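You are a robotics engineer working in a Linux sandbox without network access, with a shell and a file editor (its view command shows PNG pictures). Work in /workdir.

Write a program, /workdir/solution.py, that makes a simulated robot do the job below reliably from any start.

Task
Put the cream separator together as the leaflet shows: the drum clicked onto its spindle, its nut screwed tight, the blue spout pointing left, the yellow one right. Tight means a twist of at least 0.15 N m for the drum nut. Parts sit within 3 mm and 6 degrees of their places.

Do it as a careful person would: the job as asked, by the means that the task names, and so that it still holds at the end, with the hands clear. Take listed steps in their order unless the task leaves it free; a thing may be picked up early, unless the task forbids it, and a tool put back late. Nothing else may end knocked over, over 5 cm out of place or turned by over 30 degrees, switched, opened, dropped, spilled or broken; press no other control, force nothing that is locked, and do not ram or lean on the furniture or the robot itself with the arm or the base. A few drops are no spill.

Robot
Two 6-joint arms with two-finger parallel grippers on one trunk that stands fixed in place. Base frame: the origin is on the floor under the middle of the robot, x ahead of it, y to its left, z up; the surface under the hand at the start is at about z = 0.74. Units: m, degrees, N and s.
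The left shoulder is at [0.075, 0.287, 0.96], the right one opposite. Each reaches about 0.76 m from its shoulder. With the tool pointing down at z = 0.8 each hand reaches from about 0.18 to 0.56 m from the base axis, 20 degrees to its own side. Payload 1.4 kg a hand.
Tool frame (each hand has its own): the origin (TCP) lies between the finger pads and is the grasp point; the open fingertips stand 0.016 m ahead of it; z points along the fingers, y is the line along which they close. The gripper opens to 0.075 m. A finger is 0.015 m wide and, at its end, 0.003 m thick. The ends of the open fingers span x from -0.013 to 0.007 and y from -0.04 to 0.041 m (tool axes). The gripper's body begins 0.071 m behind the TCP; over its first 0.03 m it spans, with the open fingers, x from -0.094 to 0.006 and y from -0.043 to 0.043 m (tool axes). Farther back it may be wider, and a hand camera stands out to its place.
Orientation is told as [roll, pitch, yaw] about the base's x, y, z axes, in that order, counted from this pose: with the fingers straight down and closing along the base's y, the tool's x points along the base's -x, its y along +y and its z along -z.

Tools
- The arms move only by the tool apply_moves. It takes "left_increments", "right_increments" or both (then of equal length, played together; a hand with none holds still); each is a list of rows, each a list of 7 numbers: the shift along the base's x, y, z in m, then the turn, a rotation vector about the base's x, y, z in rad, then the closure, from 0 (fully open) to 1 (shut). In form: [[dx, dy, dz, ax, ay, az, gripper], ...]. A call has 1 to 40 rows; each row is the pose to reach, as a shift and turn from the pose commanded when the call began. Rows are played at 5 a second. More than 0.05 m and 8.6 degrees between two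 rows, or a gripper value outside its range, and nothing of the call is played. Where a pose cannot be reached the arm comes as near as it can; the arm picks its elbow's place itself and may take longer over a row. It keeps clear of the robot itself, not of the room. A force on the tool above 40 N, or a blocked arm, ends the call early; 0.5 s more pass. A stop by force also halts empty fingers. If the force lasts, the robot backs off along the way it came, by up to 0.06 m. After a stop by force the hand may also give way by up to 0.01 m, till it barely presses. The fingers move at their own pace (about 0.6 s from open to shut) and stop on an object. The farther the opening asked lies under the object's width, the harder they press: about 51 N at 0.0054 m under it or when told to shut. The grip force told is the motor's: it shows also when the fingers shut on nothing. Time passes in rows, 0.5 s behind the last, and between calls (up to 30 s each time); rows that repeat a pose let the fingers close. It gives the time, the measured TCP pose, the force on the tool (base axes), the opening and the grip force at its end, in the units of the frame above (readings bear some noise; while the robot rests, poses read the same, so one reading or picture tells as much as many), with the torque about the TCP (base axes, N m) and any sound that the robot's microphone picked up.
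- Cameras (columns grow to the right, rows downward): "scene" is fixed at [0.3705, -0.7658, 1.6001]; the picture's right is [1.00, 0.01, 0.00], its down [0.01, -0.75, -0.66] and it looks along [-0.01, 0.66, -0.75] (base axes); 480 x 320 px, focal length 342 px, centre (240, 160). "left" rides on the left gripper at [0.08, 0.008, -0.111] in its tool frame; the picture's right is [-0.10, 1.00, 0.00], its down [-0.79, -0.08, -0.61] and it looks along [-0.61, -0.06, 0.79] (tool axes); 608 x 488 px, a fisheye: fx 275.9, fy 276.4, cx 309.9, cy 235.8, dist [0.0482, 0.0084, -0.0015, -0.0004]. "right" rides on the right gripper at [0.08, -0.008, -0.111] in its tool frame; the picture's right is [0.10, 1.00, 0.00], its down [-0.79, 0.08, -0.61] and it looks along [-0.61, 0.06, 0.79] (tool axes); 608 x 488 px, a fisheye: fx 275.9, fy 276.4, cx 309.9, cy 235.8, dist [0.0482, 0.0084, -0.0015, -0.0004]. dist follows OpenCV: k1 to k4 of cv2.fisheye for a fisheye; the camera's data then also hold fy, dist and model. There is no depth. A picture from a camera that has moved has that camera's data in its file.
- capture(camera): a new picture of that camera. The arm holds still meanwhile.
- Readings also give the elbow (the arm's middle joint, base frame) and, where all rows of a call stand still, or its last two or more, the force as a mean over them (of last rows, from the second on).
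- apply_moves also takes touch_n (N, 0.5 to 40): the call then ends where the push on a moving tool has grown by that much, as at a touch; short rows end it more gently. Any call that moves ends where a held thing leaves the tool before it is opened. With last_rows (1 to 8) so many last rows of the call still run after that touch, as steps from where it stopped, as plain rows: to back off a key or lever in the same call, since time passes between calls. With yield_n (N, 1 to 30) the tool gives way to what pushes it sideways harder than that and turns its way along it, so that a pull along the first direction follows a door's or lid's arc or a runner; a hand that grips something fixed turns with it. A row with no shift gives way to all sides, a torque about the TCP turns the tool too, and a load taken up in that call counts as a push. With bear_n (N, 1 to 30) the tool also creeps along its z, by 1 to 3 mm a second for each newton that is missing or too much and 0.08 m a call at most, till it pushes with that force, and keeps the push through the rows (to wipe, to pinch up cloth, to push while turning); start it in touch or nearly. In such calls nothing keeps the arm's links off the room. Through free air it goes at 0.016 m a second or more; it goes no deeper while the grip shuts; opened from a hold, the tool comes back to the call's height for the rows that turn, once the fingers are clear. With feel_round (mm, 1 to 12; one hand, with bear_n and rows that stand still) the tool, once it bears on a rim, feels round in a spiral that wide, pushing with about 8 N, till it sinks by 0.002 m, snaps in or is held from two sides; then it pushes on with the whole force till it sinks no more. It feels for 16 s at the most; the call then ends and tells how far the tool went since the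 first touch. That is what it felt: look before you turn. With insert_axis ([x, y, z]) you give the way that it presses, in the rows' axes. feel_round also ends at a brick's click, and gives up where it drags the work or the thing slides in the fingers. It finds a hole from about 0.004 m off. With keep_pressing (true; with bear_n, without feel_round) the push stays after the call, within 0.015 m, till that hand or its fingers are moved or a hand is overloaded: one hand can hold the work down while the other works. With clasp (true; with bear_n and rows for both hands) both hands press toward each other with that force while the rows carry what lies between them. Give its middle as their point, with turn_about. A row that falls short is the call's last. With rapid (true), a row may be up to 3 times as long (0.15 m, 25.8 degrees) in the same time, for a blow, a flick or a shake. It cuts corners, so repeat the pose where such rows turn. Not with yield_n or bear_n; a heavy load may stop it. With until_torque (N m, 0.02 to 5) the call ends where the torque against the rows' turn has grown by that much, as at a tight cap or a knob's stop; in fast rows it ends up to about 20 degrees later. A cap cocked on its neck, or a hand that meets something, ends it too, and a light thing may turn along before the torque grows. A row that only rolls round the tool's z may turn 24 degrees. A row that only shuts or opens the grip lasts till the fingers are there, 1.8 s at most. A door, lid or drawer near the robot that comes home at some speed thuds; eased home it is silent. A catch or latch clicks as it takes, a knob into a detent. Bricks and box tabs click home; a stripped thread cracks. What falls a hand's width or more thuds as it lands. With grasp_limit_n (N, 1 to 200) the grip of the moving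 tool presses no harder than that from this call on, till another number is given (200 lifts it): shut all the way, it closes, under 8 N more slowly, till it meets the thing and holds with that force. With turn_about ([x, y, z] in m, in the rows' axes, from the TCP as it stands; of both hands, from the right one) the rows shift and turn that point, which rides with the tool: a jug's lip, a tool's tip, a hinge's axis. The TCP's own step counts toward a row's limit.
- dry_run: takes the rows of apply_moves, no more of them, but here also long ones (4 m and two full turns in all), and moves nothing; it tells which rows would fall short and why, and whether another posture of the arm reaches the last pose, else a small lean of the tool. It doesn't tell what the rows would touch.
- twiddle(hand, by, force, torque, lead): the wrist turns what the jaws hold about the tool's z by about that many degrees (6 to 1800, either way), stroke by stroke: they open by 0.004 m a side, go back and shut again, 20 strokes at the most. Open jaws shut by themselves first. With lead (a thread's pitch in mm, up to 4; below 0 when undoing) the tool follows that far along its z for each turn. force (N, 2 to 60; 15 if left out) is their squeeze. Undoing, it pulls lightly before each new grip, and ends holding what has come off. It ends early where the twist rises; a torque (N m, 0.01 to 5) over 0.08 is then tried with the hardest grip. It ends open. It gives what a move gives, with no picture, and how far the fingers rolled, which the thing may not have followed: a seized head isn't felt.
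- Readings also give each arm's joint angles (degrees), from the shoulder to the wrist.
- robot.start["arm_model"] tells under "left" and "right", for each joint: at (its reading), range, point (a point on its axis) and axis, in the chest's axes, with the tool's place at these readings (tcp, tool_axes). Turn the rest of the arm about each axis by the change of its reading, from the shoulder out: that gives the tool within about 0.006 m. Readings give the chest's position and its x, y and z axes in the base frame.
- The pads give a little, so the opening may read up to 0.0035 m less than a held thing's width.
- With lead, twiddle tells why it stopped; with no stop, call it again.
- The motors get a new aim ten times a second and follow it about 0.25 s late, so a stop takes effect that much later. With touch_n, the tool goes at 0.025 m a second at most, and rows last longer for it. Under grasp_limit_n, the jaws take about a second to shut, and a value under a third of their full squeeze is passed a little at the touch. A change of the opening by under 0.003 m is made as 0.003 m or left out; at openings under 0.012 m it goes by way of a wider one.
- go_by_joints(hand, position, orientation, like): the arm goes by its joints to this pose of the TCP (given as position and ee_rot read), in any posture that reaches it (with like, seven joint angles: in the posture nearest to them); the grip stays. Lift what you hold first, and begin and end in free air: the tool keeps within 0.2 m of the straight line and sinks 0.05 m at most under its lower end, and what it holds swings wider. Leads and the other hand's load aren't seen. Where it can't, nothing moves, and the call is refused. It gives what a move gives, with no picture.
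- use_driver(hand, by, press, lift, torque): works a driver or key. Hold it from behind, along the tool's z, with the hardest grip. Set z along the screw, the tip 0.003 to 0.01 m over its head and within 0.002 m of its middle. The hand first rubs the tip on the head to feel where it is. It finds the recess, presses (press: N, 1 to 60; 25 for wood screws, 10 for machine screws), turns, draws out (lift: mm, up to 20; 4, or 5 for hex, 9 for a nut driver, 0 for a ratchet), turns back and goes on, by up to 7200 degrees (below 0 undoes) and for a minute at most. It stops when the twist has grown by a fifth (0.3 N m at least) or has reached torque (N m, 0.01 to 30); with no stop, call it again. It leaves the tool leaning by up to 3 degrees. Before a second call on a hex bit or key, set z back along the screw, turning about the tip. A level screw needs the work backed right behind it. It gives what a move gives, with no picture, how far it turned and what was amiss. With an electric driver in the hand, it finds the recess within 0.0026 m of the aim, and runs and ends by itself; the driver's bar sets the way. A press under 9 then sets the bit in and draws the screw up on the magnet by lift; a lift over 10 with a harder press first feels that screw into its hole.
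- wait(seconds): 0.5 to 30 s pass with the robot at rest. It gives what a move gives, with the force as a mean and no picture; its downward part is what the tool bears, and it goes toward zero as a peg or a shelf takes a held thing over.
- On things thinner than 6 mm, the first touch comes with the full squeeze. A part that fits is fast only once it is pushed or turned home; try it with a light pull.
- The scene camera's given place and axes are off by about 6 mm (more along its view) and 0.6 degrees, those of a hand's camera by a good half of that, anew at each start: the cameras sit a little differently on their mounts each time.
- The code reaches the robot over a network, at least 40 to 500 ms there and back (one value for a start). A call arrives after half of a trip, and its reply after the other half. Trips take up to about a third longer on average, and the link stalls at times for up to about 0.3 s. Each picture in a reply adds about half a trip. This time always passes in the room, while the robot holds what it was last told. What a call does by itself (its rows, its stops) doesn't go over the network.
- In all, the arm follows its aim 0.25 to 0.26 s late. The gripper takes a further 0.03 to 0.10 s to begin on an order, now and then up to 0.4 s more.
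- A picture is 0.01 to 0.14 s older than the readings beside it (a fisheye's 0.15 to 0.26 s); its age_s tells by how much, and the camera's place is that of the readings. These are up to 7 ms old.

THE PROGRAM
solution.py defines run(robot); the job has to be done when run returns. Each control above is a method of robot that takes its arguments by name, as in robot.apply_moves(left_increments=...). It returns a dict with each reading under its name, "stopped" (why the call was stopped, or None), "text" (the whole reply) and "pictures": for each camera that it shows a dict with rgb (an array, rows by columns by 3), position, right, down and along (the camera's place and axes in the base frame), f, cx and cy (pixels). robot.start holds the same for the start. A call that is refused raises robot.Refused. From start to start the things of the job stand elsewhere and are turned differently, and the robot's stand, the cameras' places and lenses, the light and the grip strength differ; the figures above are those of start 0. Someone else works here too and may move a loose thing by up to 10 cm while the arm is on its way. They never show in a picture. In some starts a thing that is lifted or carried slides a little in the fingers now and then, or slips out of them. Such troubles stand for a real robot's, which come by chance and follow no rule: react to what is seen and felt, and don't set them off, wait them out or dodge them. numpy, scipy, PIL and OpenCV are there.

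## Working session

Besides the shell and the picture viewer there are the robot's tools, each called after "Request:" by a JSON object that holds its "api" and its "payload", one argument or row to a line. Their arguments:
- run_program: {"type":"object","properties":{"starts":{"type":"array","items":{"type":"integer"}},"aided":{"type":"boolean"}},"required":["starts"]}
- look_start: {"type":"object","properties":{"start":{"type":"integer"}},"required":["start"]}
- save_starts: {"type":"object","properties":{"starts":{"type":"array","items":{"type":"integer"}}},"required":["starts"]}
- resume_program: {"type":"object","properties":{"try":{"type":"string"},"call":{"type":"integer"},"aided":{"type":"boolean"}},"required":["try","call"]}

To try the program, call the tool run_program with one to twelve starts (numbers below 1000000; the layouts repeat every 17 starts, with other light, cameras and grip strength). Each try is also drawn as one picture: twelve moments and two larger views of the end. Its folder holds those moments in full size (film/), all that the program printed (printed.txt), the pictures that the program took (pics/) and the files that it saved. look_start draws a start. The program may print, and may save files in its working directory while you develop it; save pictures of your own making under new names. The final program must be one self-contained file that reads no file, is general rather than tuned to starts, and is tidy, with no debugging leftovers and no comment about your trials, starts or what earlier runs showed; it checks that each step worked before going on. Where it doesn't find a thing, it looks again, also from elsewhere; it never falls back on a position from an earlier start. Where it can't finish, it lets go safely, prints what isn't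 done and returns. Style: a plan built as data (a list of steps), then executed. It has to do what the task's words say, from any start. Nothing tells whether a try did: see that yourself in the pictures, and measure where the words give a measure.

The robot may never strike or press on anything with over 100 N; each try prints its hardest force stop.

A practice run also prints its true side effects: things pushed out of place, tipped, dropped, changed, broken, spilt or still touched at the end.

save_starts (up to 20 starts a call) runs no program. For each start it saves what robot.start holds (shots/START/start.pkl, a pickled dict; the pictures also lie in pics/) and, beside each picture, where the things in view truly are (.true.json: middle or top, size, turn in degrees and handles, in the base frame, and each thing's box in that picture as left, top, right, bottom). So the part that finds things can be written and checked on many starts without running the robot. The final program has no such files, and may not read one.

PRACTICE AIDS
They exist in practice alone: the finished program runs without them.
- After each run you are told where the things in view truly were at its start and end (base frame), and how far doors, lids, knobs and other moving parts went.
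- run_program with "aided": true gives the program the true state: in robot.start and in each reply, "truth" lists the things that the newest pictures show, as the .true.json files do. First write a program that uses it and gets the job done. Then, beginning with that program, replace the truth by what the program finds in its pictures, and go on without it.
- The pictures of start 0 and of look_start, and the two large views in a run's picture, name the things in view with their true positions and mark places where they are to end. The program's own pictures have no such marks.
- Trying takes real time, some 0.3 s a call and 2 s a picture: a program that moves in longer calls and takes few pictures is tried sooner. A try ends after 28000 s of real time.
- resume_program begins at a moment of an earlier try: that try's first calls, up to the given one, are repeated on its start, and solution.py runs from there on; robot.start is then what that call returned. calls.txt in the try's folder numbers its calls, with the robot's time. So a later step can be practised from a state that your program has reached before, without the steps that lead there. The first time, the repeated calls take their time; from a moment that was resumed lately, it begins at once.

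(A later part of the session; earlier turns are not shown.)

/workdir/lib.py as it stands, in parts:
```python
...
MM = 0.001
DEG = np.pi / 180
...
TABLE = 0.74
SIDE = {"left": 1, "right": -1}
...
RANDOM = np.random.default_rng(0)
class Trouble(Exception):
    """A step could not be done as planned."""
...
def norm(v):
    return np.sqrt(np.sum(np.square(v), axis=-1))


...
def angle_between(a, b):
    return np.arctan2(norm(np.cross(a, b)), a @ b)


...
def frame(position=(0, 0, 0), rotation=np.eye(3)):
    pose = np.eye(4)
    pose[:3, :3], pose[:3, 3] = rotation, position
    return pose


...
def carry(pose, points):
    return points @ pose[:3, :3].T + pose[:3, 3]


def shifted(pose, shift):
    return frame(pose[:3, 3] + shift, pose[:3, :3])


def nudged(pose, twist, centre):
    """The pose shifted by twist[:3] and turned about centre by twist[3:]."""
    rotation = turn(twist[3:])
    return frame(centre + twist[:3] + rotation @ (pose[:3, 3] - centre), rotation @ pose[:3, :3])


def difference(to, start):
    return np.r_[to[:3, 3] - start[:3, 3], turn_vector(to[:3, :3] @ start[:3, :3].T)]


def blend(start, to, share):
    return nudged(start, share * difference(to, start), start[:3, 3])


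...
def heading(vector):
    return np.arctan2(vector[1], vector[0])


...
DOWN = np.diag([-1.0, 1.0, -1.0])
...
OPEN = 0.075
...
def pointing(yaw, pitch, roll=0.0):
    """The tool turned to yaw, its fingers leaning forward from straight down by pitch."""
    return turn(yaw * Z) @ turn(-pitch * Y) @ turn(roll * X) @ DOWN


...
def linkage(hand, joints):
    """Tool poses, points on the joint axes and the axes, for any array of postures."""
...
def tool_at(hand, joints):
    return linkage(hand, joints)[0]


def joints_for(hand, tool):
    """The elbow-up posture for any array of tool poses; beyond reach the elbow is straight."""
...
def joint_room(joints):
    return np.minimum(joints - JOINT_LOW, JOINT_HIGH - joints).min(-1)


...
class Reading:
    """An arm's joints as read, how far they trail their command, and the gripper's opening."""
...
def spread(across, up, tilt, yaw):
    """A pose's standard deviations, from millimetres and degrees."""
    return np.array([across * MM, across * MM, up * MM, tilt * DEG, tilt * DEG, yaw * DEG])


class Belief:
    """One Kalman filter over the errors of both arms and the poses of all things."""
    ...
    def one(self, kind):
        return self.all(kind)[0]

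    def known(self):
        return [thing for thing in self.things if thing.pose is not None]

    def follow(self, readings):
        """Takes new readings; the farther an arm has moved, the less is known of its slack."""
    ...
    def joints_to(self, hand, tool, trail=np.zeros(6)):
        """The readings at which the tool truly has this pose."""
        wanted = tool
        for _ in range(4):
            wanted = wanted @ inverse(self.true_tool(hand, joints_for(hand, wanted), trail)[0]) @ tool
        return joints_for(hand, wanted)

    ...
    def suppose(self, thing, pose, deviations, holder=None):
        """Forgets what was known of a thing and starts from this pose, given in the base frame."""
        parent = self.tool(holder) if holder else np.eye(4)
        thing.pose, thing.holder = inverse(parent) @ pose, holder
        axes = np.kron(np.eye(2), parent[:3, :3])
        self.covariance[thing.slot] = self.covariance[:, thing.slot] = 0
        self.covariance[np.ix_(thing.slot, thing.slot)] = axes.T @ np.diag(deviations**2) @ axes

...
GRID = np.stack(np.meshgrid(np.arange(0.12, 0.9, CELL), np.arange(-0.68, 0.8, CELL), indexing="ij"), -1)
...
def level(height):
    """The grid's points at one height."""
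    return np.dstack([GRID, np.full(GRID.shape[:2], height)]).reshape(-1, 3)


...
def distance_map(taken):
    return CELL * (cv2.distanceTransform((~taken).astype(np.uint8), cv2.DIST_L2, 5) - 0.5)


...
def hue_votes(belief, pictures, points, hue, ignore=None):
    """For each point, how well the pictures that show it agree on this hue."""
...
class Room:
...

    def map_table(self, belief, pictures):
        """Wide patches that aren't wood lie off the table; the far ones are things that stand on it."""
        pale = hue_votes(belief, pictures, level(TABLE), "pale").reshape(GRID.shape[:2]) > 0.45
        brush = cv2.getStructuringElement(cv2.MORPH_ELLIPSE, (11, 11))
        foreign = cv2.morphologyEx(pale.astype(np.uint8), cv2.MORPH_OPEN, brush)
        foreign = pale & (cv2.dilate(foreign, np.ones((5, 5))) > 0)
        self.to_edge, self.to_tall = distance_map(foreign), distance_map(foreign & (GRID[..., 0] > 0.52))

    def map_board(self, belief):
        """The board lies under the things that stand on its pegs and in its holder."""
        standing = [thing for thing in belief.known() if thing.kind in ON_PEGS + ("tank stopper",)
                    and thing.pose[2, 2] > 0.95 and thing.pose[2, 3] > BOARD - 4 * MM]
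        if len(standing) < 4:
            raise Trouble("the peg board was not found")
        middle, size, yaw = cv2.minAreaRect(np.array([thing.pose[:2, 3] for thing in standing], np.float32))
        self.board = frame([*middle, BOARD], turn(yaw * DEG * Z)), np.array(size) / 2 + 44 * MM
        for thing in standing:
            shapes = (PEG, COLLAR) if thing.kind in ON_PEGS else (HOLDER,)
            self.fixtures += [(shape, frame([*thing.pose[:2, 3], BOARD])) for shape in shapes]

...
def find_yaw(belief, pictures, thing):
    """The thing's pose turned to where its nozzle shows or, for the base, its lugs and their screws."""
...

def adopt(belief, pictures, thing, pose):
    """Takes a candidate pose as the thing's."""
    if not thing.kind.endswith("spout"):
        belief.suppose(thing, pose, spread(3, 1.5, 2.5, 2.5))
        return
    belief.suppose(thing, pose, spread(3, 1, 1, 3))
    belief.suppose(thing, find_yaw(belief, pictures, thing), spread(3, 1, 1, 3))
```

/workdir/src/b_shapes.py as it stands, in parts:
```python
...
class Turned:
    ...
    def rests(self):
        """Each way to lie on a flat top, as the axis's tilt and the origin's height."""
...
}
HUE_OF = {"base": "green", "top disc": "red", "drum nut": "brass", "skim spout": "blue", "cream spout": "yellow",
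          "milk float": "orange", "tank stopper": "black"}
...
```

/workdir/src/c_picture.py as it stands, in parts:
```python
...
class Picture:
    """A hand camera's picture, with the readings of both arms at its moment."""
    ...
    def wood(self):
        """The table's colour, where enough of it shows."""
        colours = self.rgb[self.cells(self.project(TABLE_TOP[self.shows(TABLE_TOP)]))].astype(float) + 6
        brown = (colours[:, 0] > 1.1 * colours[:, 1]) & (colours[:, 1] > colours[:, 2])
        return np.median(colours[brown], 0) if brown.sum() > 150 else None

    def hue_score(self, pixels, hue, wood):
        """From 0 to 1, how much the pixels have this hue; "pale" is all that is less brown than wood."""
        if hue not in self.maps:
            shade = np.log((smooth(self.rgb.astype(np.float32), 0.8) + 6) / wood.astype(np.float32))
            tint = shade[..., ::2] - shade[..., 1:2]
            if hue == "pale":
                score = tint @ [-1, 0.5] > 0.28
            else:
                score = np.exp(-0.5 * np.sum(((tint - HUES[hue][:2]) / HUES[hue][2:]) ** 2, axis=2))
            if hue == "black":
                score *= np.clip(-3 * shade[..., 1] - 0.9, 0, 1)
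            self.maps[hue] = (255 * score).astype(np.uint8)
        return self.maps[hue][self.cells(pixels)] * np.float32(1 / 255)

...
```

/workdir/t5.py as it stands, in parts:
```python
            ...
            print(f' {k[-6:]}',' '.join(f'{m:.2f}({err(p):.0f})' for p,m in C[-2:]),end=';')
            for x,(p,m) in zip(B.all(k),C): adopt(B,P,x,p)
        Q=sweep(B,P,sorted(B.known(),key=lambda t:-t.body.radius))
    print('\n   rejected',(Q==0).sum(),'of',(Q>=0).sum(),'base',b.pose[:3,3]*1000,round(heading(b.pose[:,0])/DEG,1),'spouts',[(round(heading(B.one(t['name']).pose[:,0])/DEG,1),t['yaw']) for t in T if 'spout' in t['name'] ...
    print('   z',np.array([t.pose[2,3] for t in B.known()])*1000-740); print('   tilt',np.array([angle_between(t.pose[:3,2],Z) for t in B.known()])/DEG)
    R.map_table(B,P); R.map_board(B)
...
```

```bash
cd /workdir; python3 - <<'E'
s=open('src/c_picture.py').read()
s=s.replace('''"""From 0 to 1, how much the pixels have this hue; "pale" is all that is less brown than wood."""''','''"""From 0 to 1, how much the pixels have this hue; "pale" is all that isn't "brown" as wood is."""''')
s=s.replace('''            if hue == "pale":
                score = tint @ [-1, 0.5] > 0.28
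''','''            if hue in ("pale", "brown"):
                score = (tint @ [-1, 0.5] > 0.28) == (hue == "pale")
''')
open('src/c_picture.py','w').write(s)
s=open('src/e_room.py').read()
a=s.index('    def map_table'); b=s.index('    def map_board')
s=s[:a]+'''    def map_table(self, belief, pictures):
        """The table is the hull of its wood; wide pale patches at its back are things that stand there."""
        def patches(hue, size):
            cells = hue_votes(belief, pictures, level(TABLE), hue).reshape(GRID.shape[:2]) > 0.45
            brush = cv2.getStructuringElement(cv2.MORPH_ELLIPSE, (size, size))
            wide = cv2.morphologyEx(cells.astype(np.uint8), cv2.MORPH_OPEN, brush)
            return cells & (cv2.dilate(wide, np.ones((5, 5))) > 0)

        outlines, _ = cv2.findContours(patches("brown", 3).astype(np.uint8), cv2.RETR_EXTERNAL, cv2.CHAIN_APPROX_SIMPLE)
        table = cv2.fillConvexPoly(np.zeros(GRID.shape[:2], np.uint8), cv2.convexHull(max(outlines, key=cv2.contourArea)), 1)
        self.to_edge = distance_map(table == 0)
        self.to_tall = distance_map(patches("pale", 11) & (GRID[..., 0] > 0.52))

'''+s[b:]
open('src/e_room.py','w').write(s)
s=open('src/f_finding.py').read()
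a=s.index('def adopt')
s=s[:a]+'''def adopt(belief, pictures, thing, pose, stands_at=None):
    """Takes a candidate pose as the thing's; one that is nearly upright is set square on what it stands on."""
    deviations = spread(3, 2, 4, 4)
    if stands_at is not None and pose[2, 2] > 0.98:
        pose, deviations = frame([*carry(pose, thing.middle)[:2], stands_at]), spread(3, 0.3, 0.2, 3)
    belief.suppose(thing, pose, deviations)
    if thing.kind in SPOUTS:
        belief.suppose(thing, find_yaw(belief, pictures, thing), deviations)
'''
open('src/f_finding.py','w').write(s)
s=open('src/b_shapes.py').read()
s=s.replace('HUE_OF = {','SPOUTS = ("skim spout", "cream spout")\nHUE_OF = {')
open('src/b_shapes.py','w').write(s)
s=open('t5.py').read()
s=s.replace("adopt(B,P,x,p)","adopt(B,P,x,p,rests[0][1] if k!='drum nut' else None)").replace("; print('   tilt',np.array([angle_between(t.pose[:3,2],Z) for t in B.known()])/DEG)","").replace("print('   z',np.array([t.pose[2,3] for t in B.known()])*1000-740)","pass").replace(",'spouts',[(round(heading(B.one(t['name']).pose[:,0])/DEG,1),t['yaw']) for t in T if 'spout' in t['name']]","")
open('t5.py','w').write(s)
E
cat > src/g_rig.py <<'E'


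# ---------------------------------------------------------------- moving and looking

FRICTION = np.array([0.2, 1.0, 0.85, 0.62, 0.56, 0.58]) * DEG
BRISK, CALM, SLOW = 35 * MM, 12 * MM, 4 * MM


def strides(tools):
    """How far the tool goes between poses, with a radian of turn counted as 0.3 m."""
    cosines = (np.sum(tools[1:, :3, :3] * tools[:-1, :3, :3], axis=(1, 2)) - 1) / 2
    return np.maximum(norm(np.diff(tools[:, :3, 3], axis=0)), 0.3 * np.arccos(np.clip(cosines, -1, 1)))


def subdivided(hand, postures, most):
    """The postures, with as many between them as keep every stride under most."""
    postures = np.array(postures)
    while (counts := np.ceil(strides(tool_at(hand, postures)) / most + 1e-9).astype(int)).max() > 1:
        postures = np.vstack([postures[0]] + [np.linspace(a, b, n + 1)[1:] for a, b, n in zip(postures, postures[1:], counts)])
    return postures


def paced(hand, postures, pace):
    """One posture for each row along a path, easing in and out."""
    postures = subdivided(hand, postures, 10 * MM)
    along = np.r_[0, np.cumsum(strides(tool_at(hand, postures)) + 1e-9)]
    marks = [along[-1]]
    while marks[-1] > 0:
        marks.append(marks[-1] - min(pace, 0.8 * MM + 0.6 * (along[-1] - marks[-1]), 5 * MM + 0.4 * marks[-1]))
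    return np.stack([np.interp(marks[::-1], along, column) for column in postures.T], 1)


class Servo:
    """Learns how far each joint trails its command: by a drifting amount, and by friction when it moves."""

    def __init__(self):
        self.drift, self.friction = np.zeros(6), FRICTION.copy()
        self.covariance = np.tile(np.diag([0.25 * DEG, 0.2 * DEG]) ** 2, (6, 1, 1))

    def trail(self, directions):
        return self.drift + directions * self.friction

    def doubt(self, angle):
        self.covariance[:, 0, 0] += angle**2

    def learn(self, directions, trail):
        for j in np.flatnonzero(directions):
            terms = np.array([1, directions[j]])
            shared = self.covariance[j] @ terms
            gain = shared / (terms @ shared + (0.12 * DEG) ** 2)
            change = gain * np.clip(trail[j] - self.trail(directions)[j], -1.5 * DEG, 1.5 * DEG)
            self.drift[j] += change[0]
            self.friction[j] = np.clip(self.friction[j] + change[1], 0.3 * FRICTION[j], 2 * FRICTION[j])
            self.covariance[j] += np.diag([0.03 * DEG, 0.02 * DEG]) ** 2 - np.outer(gain, shared)


class Rig:
    """The robot: moves that make up for the joints' friction, and pictures that go into the belief."""

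    def __init__(self, robot, kinds):
        self.robot, self.belief = robot, Belief(kinds)
        self.servos = {hand: Servo() for hand in SIDE}
        self.closure = {hand: 0.0 for hand in SIDE}
        self.commands = {hand: self.read_joints(robot.start, hand) for hand in SIDE}
        self.take(robot.start)

    @staticmethod
    def read_joints(reply, hand):
        rotation = Rotation.from_euler("xyz", reply[hand + "_ee_rot"], degrees=True).as_matrix()
        return joints_for(hand, frame(reply[hand + "_position"], rotation @ DOWN))

    def take(self, reply):
        self.reply = reply
        joints = {hand: self.read_joints(reply, hand) for hand in SIDE}
        self.belief.follow({hand: Reading(joints[hand], self.commands[hand] - joints[hand], reply[hand + "_width"])
                            for hand in SIDE})

    def joints(self, hand):
        return self.belief.readings[hand].joints

    def width(self, hand):
        return self.belief.readings[hand].width

    def anchor(self, hand):
        """Gives the arm a command that is known exactly, where it stands."""
        tool = tool_at(hand, self.joints(hand))
        angles = Rotation.from_matrix(tool[:3, :3] @ DOWN).as_euler("xyz", degrees=True)
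        reply = self.robot.go_by_joints(hand=hand, position=tool[:3, 3].tolist(), orientation=angles.tolist())
        self.commands[hand] = self.joints(hand)
        self.take(reply)

    def rows(self, hand, commands):
        start = tool_at(hand, self.commands[hand])
        return {hand + "_increments": [[*map(float, difference(tool, start)), self.closure[hand]]
                                       for tool in tool_at(hand, commands)]}

    def play(self, hand, commands, **options):
        """Sends joint commands as rows."""
        commands = subdivided(hand, np.vstack([self.commands[hand], commands]), 42 * MM)[1:]
        for first in range(0, len(commands), 40):
            batch = commands[first:first + 40]
            reply = self.robot.apply_moves(**self.rows(hand, batch), **options)
            self.commands[hand] = self.read_joints(reply, hand) if reply["stopped"] else batch[-1]
            self.take(reply)
            if reply["stopped"]:
                raise Trouble(f"the {hand} arm was stopped: {reply['stopped']}")

    def move(self, hand, postures, pace, free=True):
        """Takes the joints' readings through these postures, then eases the command so that they rest."""
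        servo = self.servos[hand]
        path = paced(hand, np.vstack([self.joints(hand), postures]), pace)
        steps = np.diff(path, axis=0)
        directions = np.sign(steps) * (np.abs(steps).sum(0) > 0.05 * DEG)
        commands = path[1:] + servo.trail(directions)
        start = self.joints(hand)
        self.play(hand, np.vstack([commands, commands[-1], path[-1] + servo.trail(0)]))
        servo.doubt(0.008 * min(norm(path[-1] - start), 0.6))
        if free:
            steady = np.cumprod(directions[::-1] == directions[-1], axis=0)[::-1]
            run_up = np.sum(steps * steady, axis=0) + self.joints(hand) - path[-1]
            servo.learn(directions[-1] * (run_up * directions[-1] > 0.15 * DEG), commands[-1] - self.joints(hand))

    def postures_to(self, hand, tool):
        """The postures along a straight line from where the tool is."""
        start = self.belief.tool(hand)
        count = int(strides(np.array([start, tool]))[0] / (15 * MM)) + 1
        postures = np.array([self.belief.joints_to(hand, blend(start, tool, (i + 1) / count)) for i in range(count)])
        if joint_room(postures).min() < -6 * DEG:
            raise Trouble(f"the {hand} arm can't reach")
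        return postures

    def glide(self, hand, tool, pace=CALM, free=True):
        self.move(hand, self.postures_to(hand, tool), pace, free)

    def set_opening(self, hand, opening, force=200):
        self.closure[hand] = float(np.clip(1 - opening / OPEN, 0, 1))
        self.play(hand, np.tile(self.commands[hand], (3, 1)), grasp_limit_n=force)

    def picture(self, hand):
        return Picture(self.robot.capture(camera=hand)["pictures"][hand], hand, self.belief.readings)
E
(python3 t5.py 0 1 2 3 > o1.txt 2>&1 &  python3 t5.py 4 5 6 7 8 > o2.txt 2>&1; wait); sleep 3; cat o1.txt o2.txt
cat > exp4.py <<'E'

import pickle
np.set_printoptions(suppress=True,linewidth=200,precision=2)
def run(robot):
    G=Rig(robot,['base']); h='left'; G.anchor(h); print(G.reply['text'].split('right_elbow')[1])
    B=G.belief
    B.errors[h][:]=0
    home=frame([0.34,0.42,0.90],pointing(0.3,12*DEG))
    q=joints_for(h,shifted(home,0.08*Z))
    r=robot.dry_run(**G.rows(h,np.linspace(G.commands[h],q,5)[1:])); print({k:v for k,v in r.items()})
    r=robot.dry_run(**G.rows(h,np.array([joints_for(h,frame([0.1,0.1,0.83],pointing(0,0)))]))); print({k:v for k,v in r.items()})
    G.move(h,[q],BRISK)
    for k in range(10):
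        t=nudged(home,np.r_[RANDOM.normal(0,0.02,3),RANDOM.normal(0,0.1,3)],home[:3,3]); out=[]
        for i in range(4):
            if i==2: t=shifted(t,RANDOM.normal(0,0.0012,3))
            G.glide(h,t,CALM if i==0 else SLOW); out.append(f'{(B.tool(h)-t)[:3,3]*1000}')
        print(k,*out,(G.joints(h)-joints_for(h,t))/DEG)
    print(G.servos[h].drift/DEG,G.servos[h].friction/DEG,G.reply['t'])
    q=G.joints(h); G.take(robot.wait(seconds=15)); print('creep',(G.joints(h)-q)/DEG)
    for d in (1,-1):
        G.play(h,np.linspace(G.commands[h],G.commands[h]+d*2.5*DEG,8)); q=G.joints(h); print('edge',B.readings[h].trail/DEG)
        G.play(h,np.tile(q+G.servos[h].drift,(3,1))); print('relax',(G.joints(h)-q)/DEG)
    G.set_opening(h,0,20); print('shut',G.width(h),G.reply['left_grip_force'],G.reply['t'])
    for pitch in (0,11,30):
        t=frame([0.36,0.5,0.79],pointing(0.6,pitch*DEG)); G.glide(h,shifted(t,0.05*Z),BRISK); G.glide(h,t)
        for k in range(9):
            G.play(h,joints_for(h,np.array([shifted(t,-(k*10+i*2.5)*MM*Z) for i in (1,2,3,4,4,4,4)])))
            r=G.reply; tool,P,A=linkage(h,G.joints(h)); J=np.vstack([np.cross(A,tool[:3,3]-P).T,A.T]); tau=J.T@np.r_[r['left_mean force'],r['left_ft_torque']]
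            if k>2: print(pitch,k,np.array(r['left_position'])*1000,np.array(r['left_mean force']),B.readings[h].trail/DEG,tau)
            if r['left_mean force'][2]>24: break
        G.play(h,joints_for(h,np.array([t,t,t])))
    G.glide(h,home)
E
cat lib.py exp4.py > solution.py
```

```text
0 base [406.23  81.45 740.  ] yaw 0.0 5
  spout 0.41(3) 0.04(93);  spout 0.38(2) 0.04(48); k tank 0.34(2) 0.07(472); hamber 0.35(3) 0.09(962); p disc 0.35(1) 0.05(25);  float 0.32(2) 0.04(56); e disc 0.31(1) 0.20(270); m hood 0.32(2) 0.10(702); bottom 0.26(2) 0.17(586); topper 0.26(2) 0.08(321); um nut 0.26(2) 0.08(534);
   rejected 0 of 165 base [406.46  81.25 739.93] 0.0 21
1 base [455.28  83.02 740.  ] yaw 0.0 5
  spout 0.40(4) 0.04(100);  spout 0.39(3) 0.06(24); k tank 0.32(5) 0.09(487); hamber 0.40(6) 0.11(907); p disc 0.31(3) 0.04(34);  float 0.36(2) 0.03(34); e disc 0.31(3) 0.20(277); m hood 0.29(3) 0.19(163); bottom 0.39(2) 0.23(508); topper 0.26(4) 0.07(588); um nut 0.26(3) 0.10(378);
   rejected 0 of 199 base [455.08  82.94 739.92] 0.2 21
2 base [341.09  31.55 740.  ] yaw 0.0 4
  spout 0.37(14) 0.03(622);  spout 0.38(14) 0.04(47); k tank 0.30(13) 0.08(449); hamber 0.32(12) 0.11(806); p disc 0.34(15) 0.06(26);  float 0.28(15) 0.04(460); e disc 0.27(15) 0.17(292); m hood 0.27(13) 0.18(260); bottom 0.41(15) 0.21(484); topper 0.22(14) 0.07(616); um nut 0.29(14) 0.11(493);
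   rejected 0 of 158 base [340.91  31.35 739.95] -0.3 20
3 base [409.58  22.63 740.  ] yaw -2.0 4
  spout 0.37(10) 0.03(625);  spout 0.38(12) 0.07(23); k tank 0.29(17) 0.07(757); hamber 0.37(15) 0.09(1025); p disc 0.32(9);  float 0.23(7) 0.04(493); e disc 0.27(9) 0.24(368); m hood 0.25(14) 0.10(237); bottom 0.20(385) 0.20(10); topper 0.23(10) 0.07(851); um nut 0.24(11) 0.08(353);
   rejected 4 of 165 base [409.57  22.57 739.99] -1.3 18
4 base [406.84  27.68 740.  ] yaw -1.0 5
  spout 0.38(3) 0.04(90);  spout 0.39(4) 0.05(53); k tank 0.30(5) 0.08(581); hamber 0.31(5) 0.10(894); p disc 0.35(3) 0.05(20);  float 0.34(4) 0.04(454); e disc 0.28(4) 0.19(341); m hood 0.30(2) 0.10(657); bottom 0.23(2) 0.22(601); topper 0.21(4) 0.06(752); um nut 0.29(3) 0.10(248);
   rejected 0 of 160 base [406.71  27.56 739.96] -0.5 20
5 base [399.36 -22.84 740.  ] yaw -0.0 5
  spout 0.36(6) 0.04(599);  spout 0.38(5) 0.05(51); k tank 0.27(6) 0.08(432); hamber 0.34(5) 0.10(981); p disc 0.34(8) 0.05(21);  float 0.25(7) 0.03(387); e disc 0.26(9) 0.20(159); m hood 0.24(7) 0.11(198); bottom 0.21(634) 0.19(6); topper 0.16(7) 0.09(371); um nut 0.28(6) 0.11(458);
   rejected 4 of 153 base [399.08 -22.77 739.99] -0.2 19
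6 base [402.77  22.01 740.  ] yaw -2.0 5
  spout 0.34(7) 0.12(18);  spout 0.36(9) 0.05(21); k tank 0.29(12) 0.06(289); hamber 0.37(13) 0.07(599); p disc 0.32(12) 0.04(27);  float 0.31(6) 0.05(496); e disc 0.27(14) 0.19(339); m hood 0.31(5) 0.18(224); bottom 0.40(9) 0.13(518); topper 0.20(15) 0.12(924); um nut 0.26(10) 0.11(238);
   rejected 1 of 168 base [402.94  21.9  739.98] -1.2 20
7 base [360.06  72.8  740.  ] yaw -1.0 5
  spout 0.32(12) 0.07(25);  spout 0.33(12) 0.05(52); k tank 0.27(17) 0.07(545); hamber 0.32(19) 0.09(810); p disc 0.34(8) 0.05(20);  float 0.28(8) 0.04(534); e disc 0.28(9) 0.20(171); m hood 0.26(10) 0.10(317); bottom 0.20(427) 0.19(7); topper 0.23(11) 0.11(731); um nut 0.28(12) 0.10(557);
   rejected 6 of 152 base [360.44  72.44 739.98] -1.2 22
8 base [507.3  -21.39 740.  ] yaw 0.0 3
  spout 0.42(2) 0.05(98);  spout 0.41(2) 0.05(45); k tank 0.29(2) 0.08(404); hamber 0.38(2) 0.09(881); p disc 0.30(3) 0.04(22);  float 0.42(2) 0.06(335); e disc 0.26(3) 0.21(252); m hood 0.29(2) 0.11(371); bottom 0.24(3) 0.18(340); topper 0.25(3) 0.05(36); um nut 0.21(2) 0.09(395);
   rejected 0 of 205 base [507.26 -21.39 739.93] 0.1 15
```

Request:
{"api": "run_program", "payload": {
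  "starts": [0]
}}

```text
start 0: the program ran to its end; ended at 194 s after 83 calls; force stops 0; side effects: none; picture: runs/010_start0/film.png
truly, at the start (base frame, m): cone disc middle [0.255, -0.142, 0.771], turned -91.0 degrees; cone disc middle [0.253, -0.23, 0.771], turned -91.0 degrees; cone disc middle [0.252, -0.318, 0.771], turned -91.0 degrees; cone disc middle [0.343, -0.144, 0.771], turned -91.0 degrees; cone disc middle [0.341, -0.232, 0.771], turned -91.0 degrees; cone disc middle [0.34, -0.32, 0.771], turned -91.0 degrees; top disc middle [0.431, -0.145, 0.777], turned -91.0 degrees; drum hood middle [0.281, 0.127, 0.769], turned 82.0 degrees; skim spout middle [0.282, 0.287, 0.765], turned 91.0 degrees; cream spout middle [0.423, 0.311, 0.765], turned 93.0 degrees; float chamber middle [0.503, 0.524, 0.758], turned 24.0 degrees; milk float middle [0.524, 0.069, 0.748], turned -125.0 degrees; milk tank middle [0.603, 0.228, 0.79], turned -100.0 degrees; tank stopper middle [0.428, -0.321, 0.813], turned -91.0 degrees; drum bottom middle [0.3, -0.002, 0.762], turned -9.0 degrees; drum nut middle [0.512, -0.134, 0.746], turned -156.0 degrees
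truly, at the end (base frame, m): cone disc middle [0.255, -0.142, 0.771], turned -91.0 degrees; cone disc middle [0.253, -0.23, 0.771], turned -91.0 degrees; cone disc middle [0.252, -0.318, 0.771], turned -91.0 degrees; cone disc middle [0.343, -0.144, 0.771], turned -91.0 degrees; cone disc middle [0.341, -0.232, 0.771], turned -91.0 degrees; cone disc middle [0.34, -0.32, 0.771], turned -91.0 degrees; top disc middle [0.431, -0.145, 0.777], turned -91.0 degrees; drum hood middle [0.281, 0.127, 0.769], turned 82.0 degrees; skim spout middle [0.282, 0.287, 0.765], turned 91.0 degrees; cream spout middle [0.423, 0.311, 0.765], turned 93.0 degrees; float chamber middle [0.503, 0.524, 0.758], turned 24.0 degrees; milk float middle [0.524, 0.069, 0.748], turned -125.0 degrees; milk tank middle [0.603, 0.228, 0.79], turned -100.0 degrees; tank stopper middle [0.428, -0.321, 0.813], turned -91.0 degrees; drum bottom middle [0.3, -0.002, 0.762], turned -9.0 degrees; drum nut middle [0.512, -0.134, 0.746], turned -156.0 degrees
.07  0.28 -0.2   0.25  0.07  0.04]
6 [-0.83  1.    0.1 ] [-0.53  0.5  -0.4 ] [1.09 0.8  0.42] [-1.31  0.8  -0.88] [-0.22  0.12  0.05  0.1   0.05 -0.13]
7 [0.92 1.52 1.57] [ 0.02 -1.08  0.27] [ 1.76  0.46 -0.35] [ 1.76  0.26 -0.45] [ 0.05  0.4  -0.37 -0.01 -0.03  0.02]
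8 [-1.18 -0.44 -3.54] [ 0.42 -0.04 -0.24] [ 0.06 -0.24 -0.37] [-0.04 -0.64 -0.27] [ 0.    0.07 -0.    0.07 -0.14  0.19]
9 [-0.44 -0.55  1.32] [ 1.26  1.15 -0.58] [-1.29  0.66 -1.5 ] [-2.39  0.06 -1.7 ] [-0.19 -0.05  0.5  -0.16 -0.02 -0.23]
[ 0.01 -0.07 -0.34  0.32  0.04  0.03] [0.39 0.95 0.84 0.84 0.81 0.54] 90.2
creep [-0.01  0.05 -0.27  0.12 -0.01 -0.01]
edge [0.52 0.88 0.78 0.59 0.87 0.89]
relax [-0.11  0.05 -0.03  0.07  0.   -0.01]
edge [-0.16 -1.31 -0.97 -0.7  -0.66 -0.34]
relax [ 0.03  0.04 -0.12  0.09 -0.01 -0.07]
shut 0.0 3.1 117.7
0 3 [363.9 503.5 758.4] [ 0.15 -0.05  2.03] [ 0.04  1.04  0.61 -0.65 -0.21 -0.18] [ 0.04 -0.67 -0.32  0.11 -0.01  0.01]
0 4 [363.9 503.8 755.7] [-0.54 -0.35  6.82] [ 0.09  2.12  0.66 -1.68 -0.22 -0.24] [-0.04 -2.16 -0.78  0.49  0.01  0.04]
0 5 [364.2 503.6 755.3] [-2.71 -1.57 11.56] [ 0.03  3.47  0.82 -3.19 -0.22 -0.19] [-0.08 -3.34 -0.62  1.23  0.07 -0.  ]
0 6 [363.9 504.1 754.7] [-3.24 -2.63 17.58] [ 0.11  4.77  1.   -4.77 -0.21 -0.11] [ 0.12 -5.19 -1.15  1.75 -0.02  0.03]
0 7 [363.8 504.2 754.1] [-3.25 -2.6  22.55] [ 0.13  5.87  1.48 -6.76 -0.21 -0.09] [ 0.1  -6.89 -1.91  2.   -0.03  0.04]
0 8 [364.2 503.9 753.7] [-3.49 -2.16 27.69] [ 0.07  7.    1.96 -8.77 -0.2  -0.15] [-0.05 -8.68 -2.72  2.24  0.04 -0.01]
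11 3 [363.9 503.3 758.3] [-0.29  0.13  2.08] [ 0.04  0.98  0.77 -0.95 -0.11  0.02] [-0.13 -0.61 -0.25  0.11  0.04  0.02]
11 4 [364.  504.1 755.9] [-1.52 -0.78  7.84] [ 0.13  2.17  0.96 -2.23 -0.09  0.11] [-0.06 -2.23 -0.65  0.5   0.06 -0.03]
11 5 [364.5 503.6 755.3] [-3.23 -1.94 14.5 ] [ 0.03  3.67  1.15 -3.92 -0.09  0.1 ] [-0.05 -4.12 -1.06  0.95  0.05 -0.04]
11 6 [364.3 503.9 754.9] [-6.07 -3.78 23.14] [ 0.08  5.2   1.34 -5.74 -0.1   0.06] [-0.11 -6.48 -1.33  1.67  0.03  0.01]
11 7 [364.2 504.  754.4] [-6.72 -4.68 29.73] [ 0.06  6.76  1.44 -7.5  -0.2   0.04] [ 0.03 -8.56 -2.15  1.88 -0.02  0.02]
30 3 [362.9 503.5 757.2] [0.17 0.1  2.14] [ 0.29  1.05  0.64 -1.1   0.18 -0.02] [-0.04 -0.74 -0.53 -0.19 -0.    0.05]
30 4 [363.5 503.2 754.9] [-3.99 -1.71 12.28] [ 0.13  2.67  0.82 -2.9  -0.   -0.16] [-0.26 -3.26 -0.77  0.05  0.08 -0.04]
30 5 [363.2 503.3 754.6] [-8.92 -5.8  24.51] [ 0.18  4.83  0.82 -5.05  0.02 -0.12] [-0.07 -6.09 -0.61  0.55  0.04  0.01]
```

```bash
cd /workdir; head -12 runs/010_start0/printed.txt | cut -c1-900
```

```text
: [0.1262, -0.2631, 1.218]
chest position: [-0.0001, -0.0001, 0.96]
chest axes: [[1.0, 0.0, 0.0], [0.0, 1.0, 0.0], [0.0, 0.0, 1.0]]
{'stopped': None, 'text': 'every row is in reach', 'every row is in reach': '', 'pictures': {}}
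{'stopped': None, 'text': "left hand would fall short: row 1 (row 1: the arm would meet the robot's body; short by 0.064 m and 0.0 degrees; no clear posture reaches the last pose from here)", 'left hand would fall short': "row 1 (row 1: the arm would meet the robot's body; short by 0.064 m and 0.0 degrees; no clear posture reaches the last pose from here)", 'pictures': {}}
0 [-0.11  0.34  0.39] [ 0.39  0.44 -0.71] [-1.18 -0.49  0.04] [-1.08 -0.19 -0.46] [-0.04 -0.2   0.33 -0.13  0.    0.  ]
1 [-0.19  1.27 -0.73] [-0.29  0.27 -0.33] [-2.11 -0.08 -1.75] [-0.31  0.82 -0.55] [-0.21  0.13 -0.   -0.03 -0.04  0.02]
2 [0.67 0.25 0.07] [ 0.77 -0.05  0.27] [-0.62  0.54  0.66] [-0.52  1.14 -1.64] [-0.14  0.28  0.07 -0.18  0.18  0.05]
3 [-0.37 -0.25 -1.2 ] [-0.37  0.15 -1.1 ] [-0.51 -0.3  -0.93] [-0.61 -0.2  -0.73] [-0.06  0.03  0.15 -0.05 -0.07  0.04]
4 [-0.52  0.89  1.12] [-0.12 -0.91 -0.38] [-1.04 -0.55 -1.7 ] [0.46 0.25 0.4 ] [-0.07  0.05 -0.14  0.05 -0.12 -0.1 ]
5 [ 1.38 -1.06  1.09] [-0.32 -0.46 -1.81] [ 1.23  0.54 -0.49] [-0.07 -0.26 -0.49] [ 0.07  0.28 -0.2   0.25  0.07  0.04]
6 [-0.83  1.    0.1 ] [-0.53  0.5  -0.4 ] [1.09 0.8  0.42] [-1.31  0.8  -0.88] [-0.22  0.12  0.05  0.1   0.05 -0.13]
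```

```bash
cd /workdir; cat > exp5.py <<'E'

import pickle,time
np.set_printoptions(suppress=True,linewidth=200,precision=2)
def run(robot):
    G=Rig(robot,['base']); h='left'; G.anchor(h)
    B=G.belief
    B.errors[h][:]=0
    home=frame([0.40,0.12,0.93],pointing(-0.4,15*DEG))
    G.move(h,[joints_for(h,shifted(home,0.03*Z))],BRISK)
    F=FRICTION.copy(); F[0]=0.35*DEG
    for name,rep,hi,lo,n in [('1row',1,3.0,0.5,20),('2row',2,1.8,0.5,16),('3row',3,1.6,0.6,12),('2rowshort',2,1.6,0.6,8)]:
        E=[];bias=np.zeros(6); t0=time.time()
        for k in range(7):
            t=nudged(home,np.r_[RANDOM.normal(0,0.01,3),RANDOM.normal(0,0.05,3)],home[:3,3]); out=[]
            G.glide(h,t,CALM); out.append((B.tool(h)-t)[:3,3]*1000)
            for i in range(2):
                if i: t=shifted(t,RANDOM.normal(0,0.001,3))
                q=joints_for(h,t); amp=np.r_[np.repeat(np.linspace(hi,lo,n)*(-1)**np.arange(n),rep),0,0]
                G.play(h,q+bias+amp[:,None]*F*[1,1,-1,-1,1,1]); e=G.joints(h)-q; bias-=e*(0.8 if k==0 else 0.5)
                out.append((B.tool(h)-t)[:3,3]*1000); out.append(e/DEG)
            E.append(np.concatenate(out))
        E=np.array(E)[1:]; r=np.sqrt((E**2).mean(0)); print(name,'glide',r[:3],'ring1',r[3:6],r[6:12],'ring2',r[12:15],r[15:],'bias',bias/DEG,round(time.time()-t0))
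E
cat lib.py exp5.py > solution.py
```

```text
(no output)
```

Request:
{"api": "run_program", "payload": {
  "starts": [0]
}}

```text
start 0: the program ran to its end; ended at 436 s after 86 calls; force stops 0; side effects: none; picture: runs/011_start0/film.png
truly, at the start (base frame, m): cone disc middle [0.255, -0.142, 0.771], turned -91.0 degrees; cone disc middle [0.253, -0.23, 0.771], turned -91.0 degrees; cone disc middle [0.252, -0.318, 0.771], turned -91.0 degrees; cone disc middle [0.343, -0.144, 0.771], turned -91.0 degrees; cone disc middle [0.341, -0.232, 0.771], turned -91.0 degrees; cone disc middle [0.34, -0.32, 0.771], turned -91.0 degrees; top disc middle [0.431, -0.145, 0.777], turned -91.0 degrees; drum hood middle [0.281, 0.127, 0.769], turned 82.0 degrees; skim spout middle [0.282, 0.287, 0.765], turned 91.0 degrees; cream spout middle [0.423, 0.311, 0.765], turned 93.0 degrees; float chamber middle [0.503, 0.524, 0.758], turned 24.0 degrees; milk float middle [0.524, 0.069, 0.748], turned -125.0 degrees; milk tank middle [0.603, 0.228, 0.79], turned -100.0 degrees; tank stopper middle [0.428, -0.321, 0.813], turned -91.0 degrees; drum bottom middle [0.3, -0.002, 0.762], turned -9.0 degrees; drum nut middle [0.512, -0.134, 0.746], turned -156.0 degrees
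truly, at the end (base frame, m): cone disc middle [0.255, -0.142, 0.771], turned -91.0 degrees; cone disc middle [0.253, -0.23, 0.771], turned -91.0 degrees; cone disc middle [0.252, -0.318, 0.771], turned -91.0 degrees; cone disc middle [0.343, -0.144, 0.771], turned -91.0 degrees; cone disc middle [0.341, -0.232, 0.771], turned -91.0 degrees; cone disc middle [0.34, -0.32, 0.771], turned -91.0 degrees; top disc middle [0.431, -0.145, 0.777], turned -91.0 degrees; drum hood middle [0.281, 0.127, 0.769], turned 82.0 degrees; skim spout middle [0.282, 0.287, 0.765], turned 91.0 degrees; cream spout middle [0.423, 0.311, 0.765], turned 93.0 degrees; float chamber middle [0.503, 0.524, 0.758], turned 24.0 degrees; milk float middle [0.524, 0.069, 0.748], turned -125.0 degrees; milk tank middle [0.603, 0.228, 0.79], turned -100.0 degrees; tank stopper middle [0.428, -0.321, 0.813], turned -91.0 degrees; drum bottom middle [0.3, -0.002, 0.762], turned -9.0 degrees; drum nut middle [0.512, -0.134, 0.746], turned -156.0 degrees
1row glide [1.09 1.37 0.93] ring1 [1.02 0.76 0.76] [0.09 0.17 0.21 0.16 0.14 0.09] ring2 [0.92 0.96 1.29] [0.12 0.18 0.3  0.15 0.06 0.18] bias [ 0.06 -0.39 -0.2   0.02 -0.04 -0.07] 44
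2row glide [1.45 0.97 1.49] ring1 [0.56 1.2  0.96] [0.18 0.12 0.21 0.15 0.11 0.15] ring2 [1.17 0.66 1.03] [0.11 0.2  0.24 0.25 0.08 0.12] bias [-0.04 -0.11 -0.23  0.01  0.04  0.02] 60
3row glide [0.73 0.86 0.88] ring1 [0.85 0.54 1.69] [0.09 0.33 0.26 0.2  0.12 0.07] ring2 [0.75 0.81 1.87] [0.08 0.24 0.36 0.23 0.04 0.11] bias [ 0.01 -0.37 -0.1  -0.15 -0.06 -0.01] 58
2rowshort glide [0.74 1.2  0.89] ring1 [1.56 0.84 1.7 ] [0.06 0.24 0.29 0.17 0.11 0.1 ] ring2 [1.84 0.85 1.93] [0.06 0.25 0.41 0.21 0.1  0.09] bias [-0.1  -0.23 -0.16  0.01 -0.14 -0.05] 38
```

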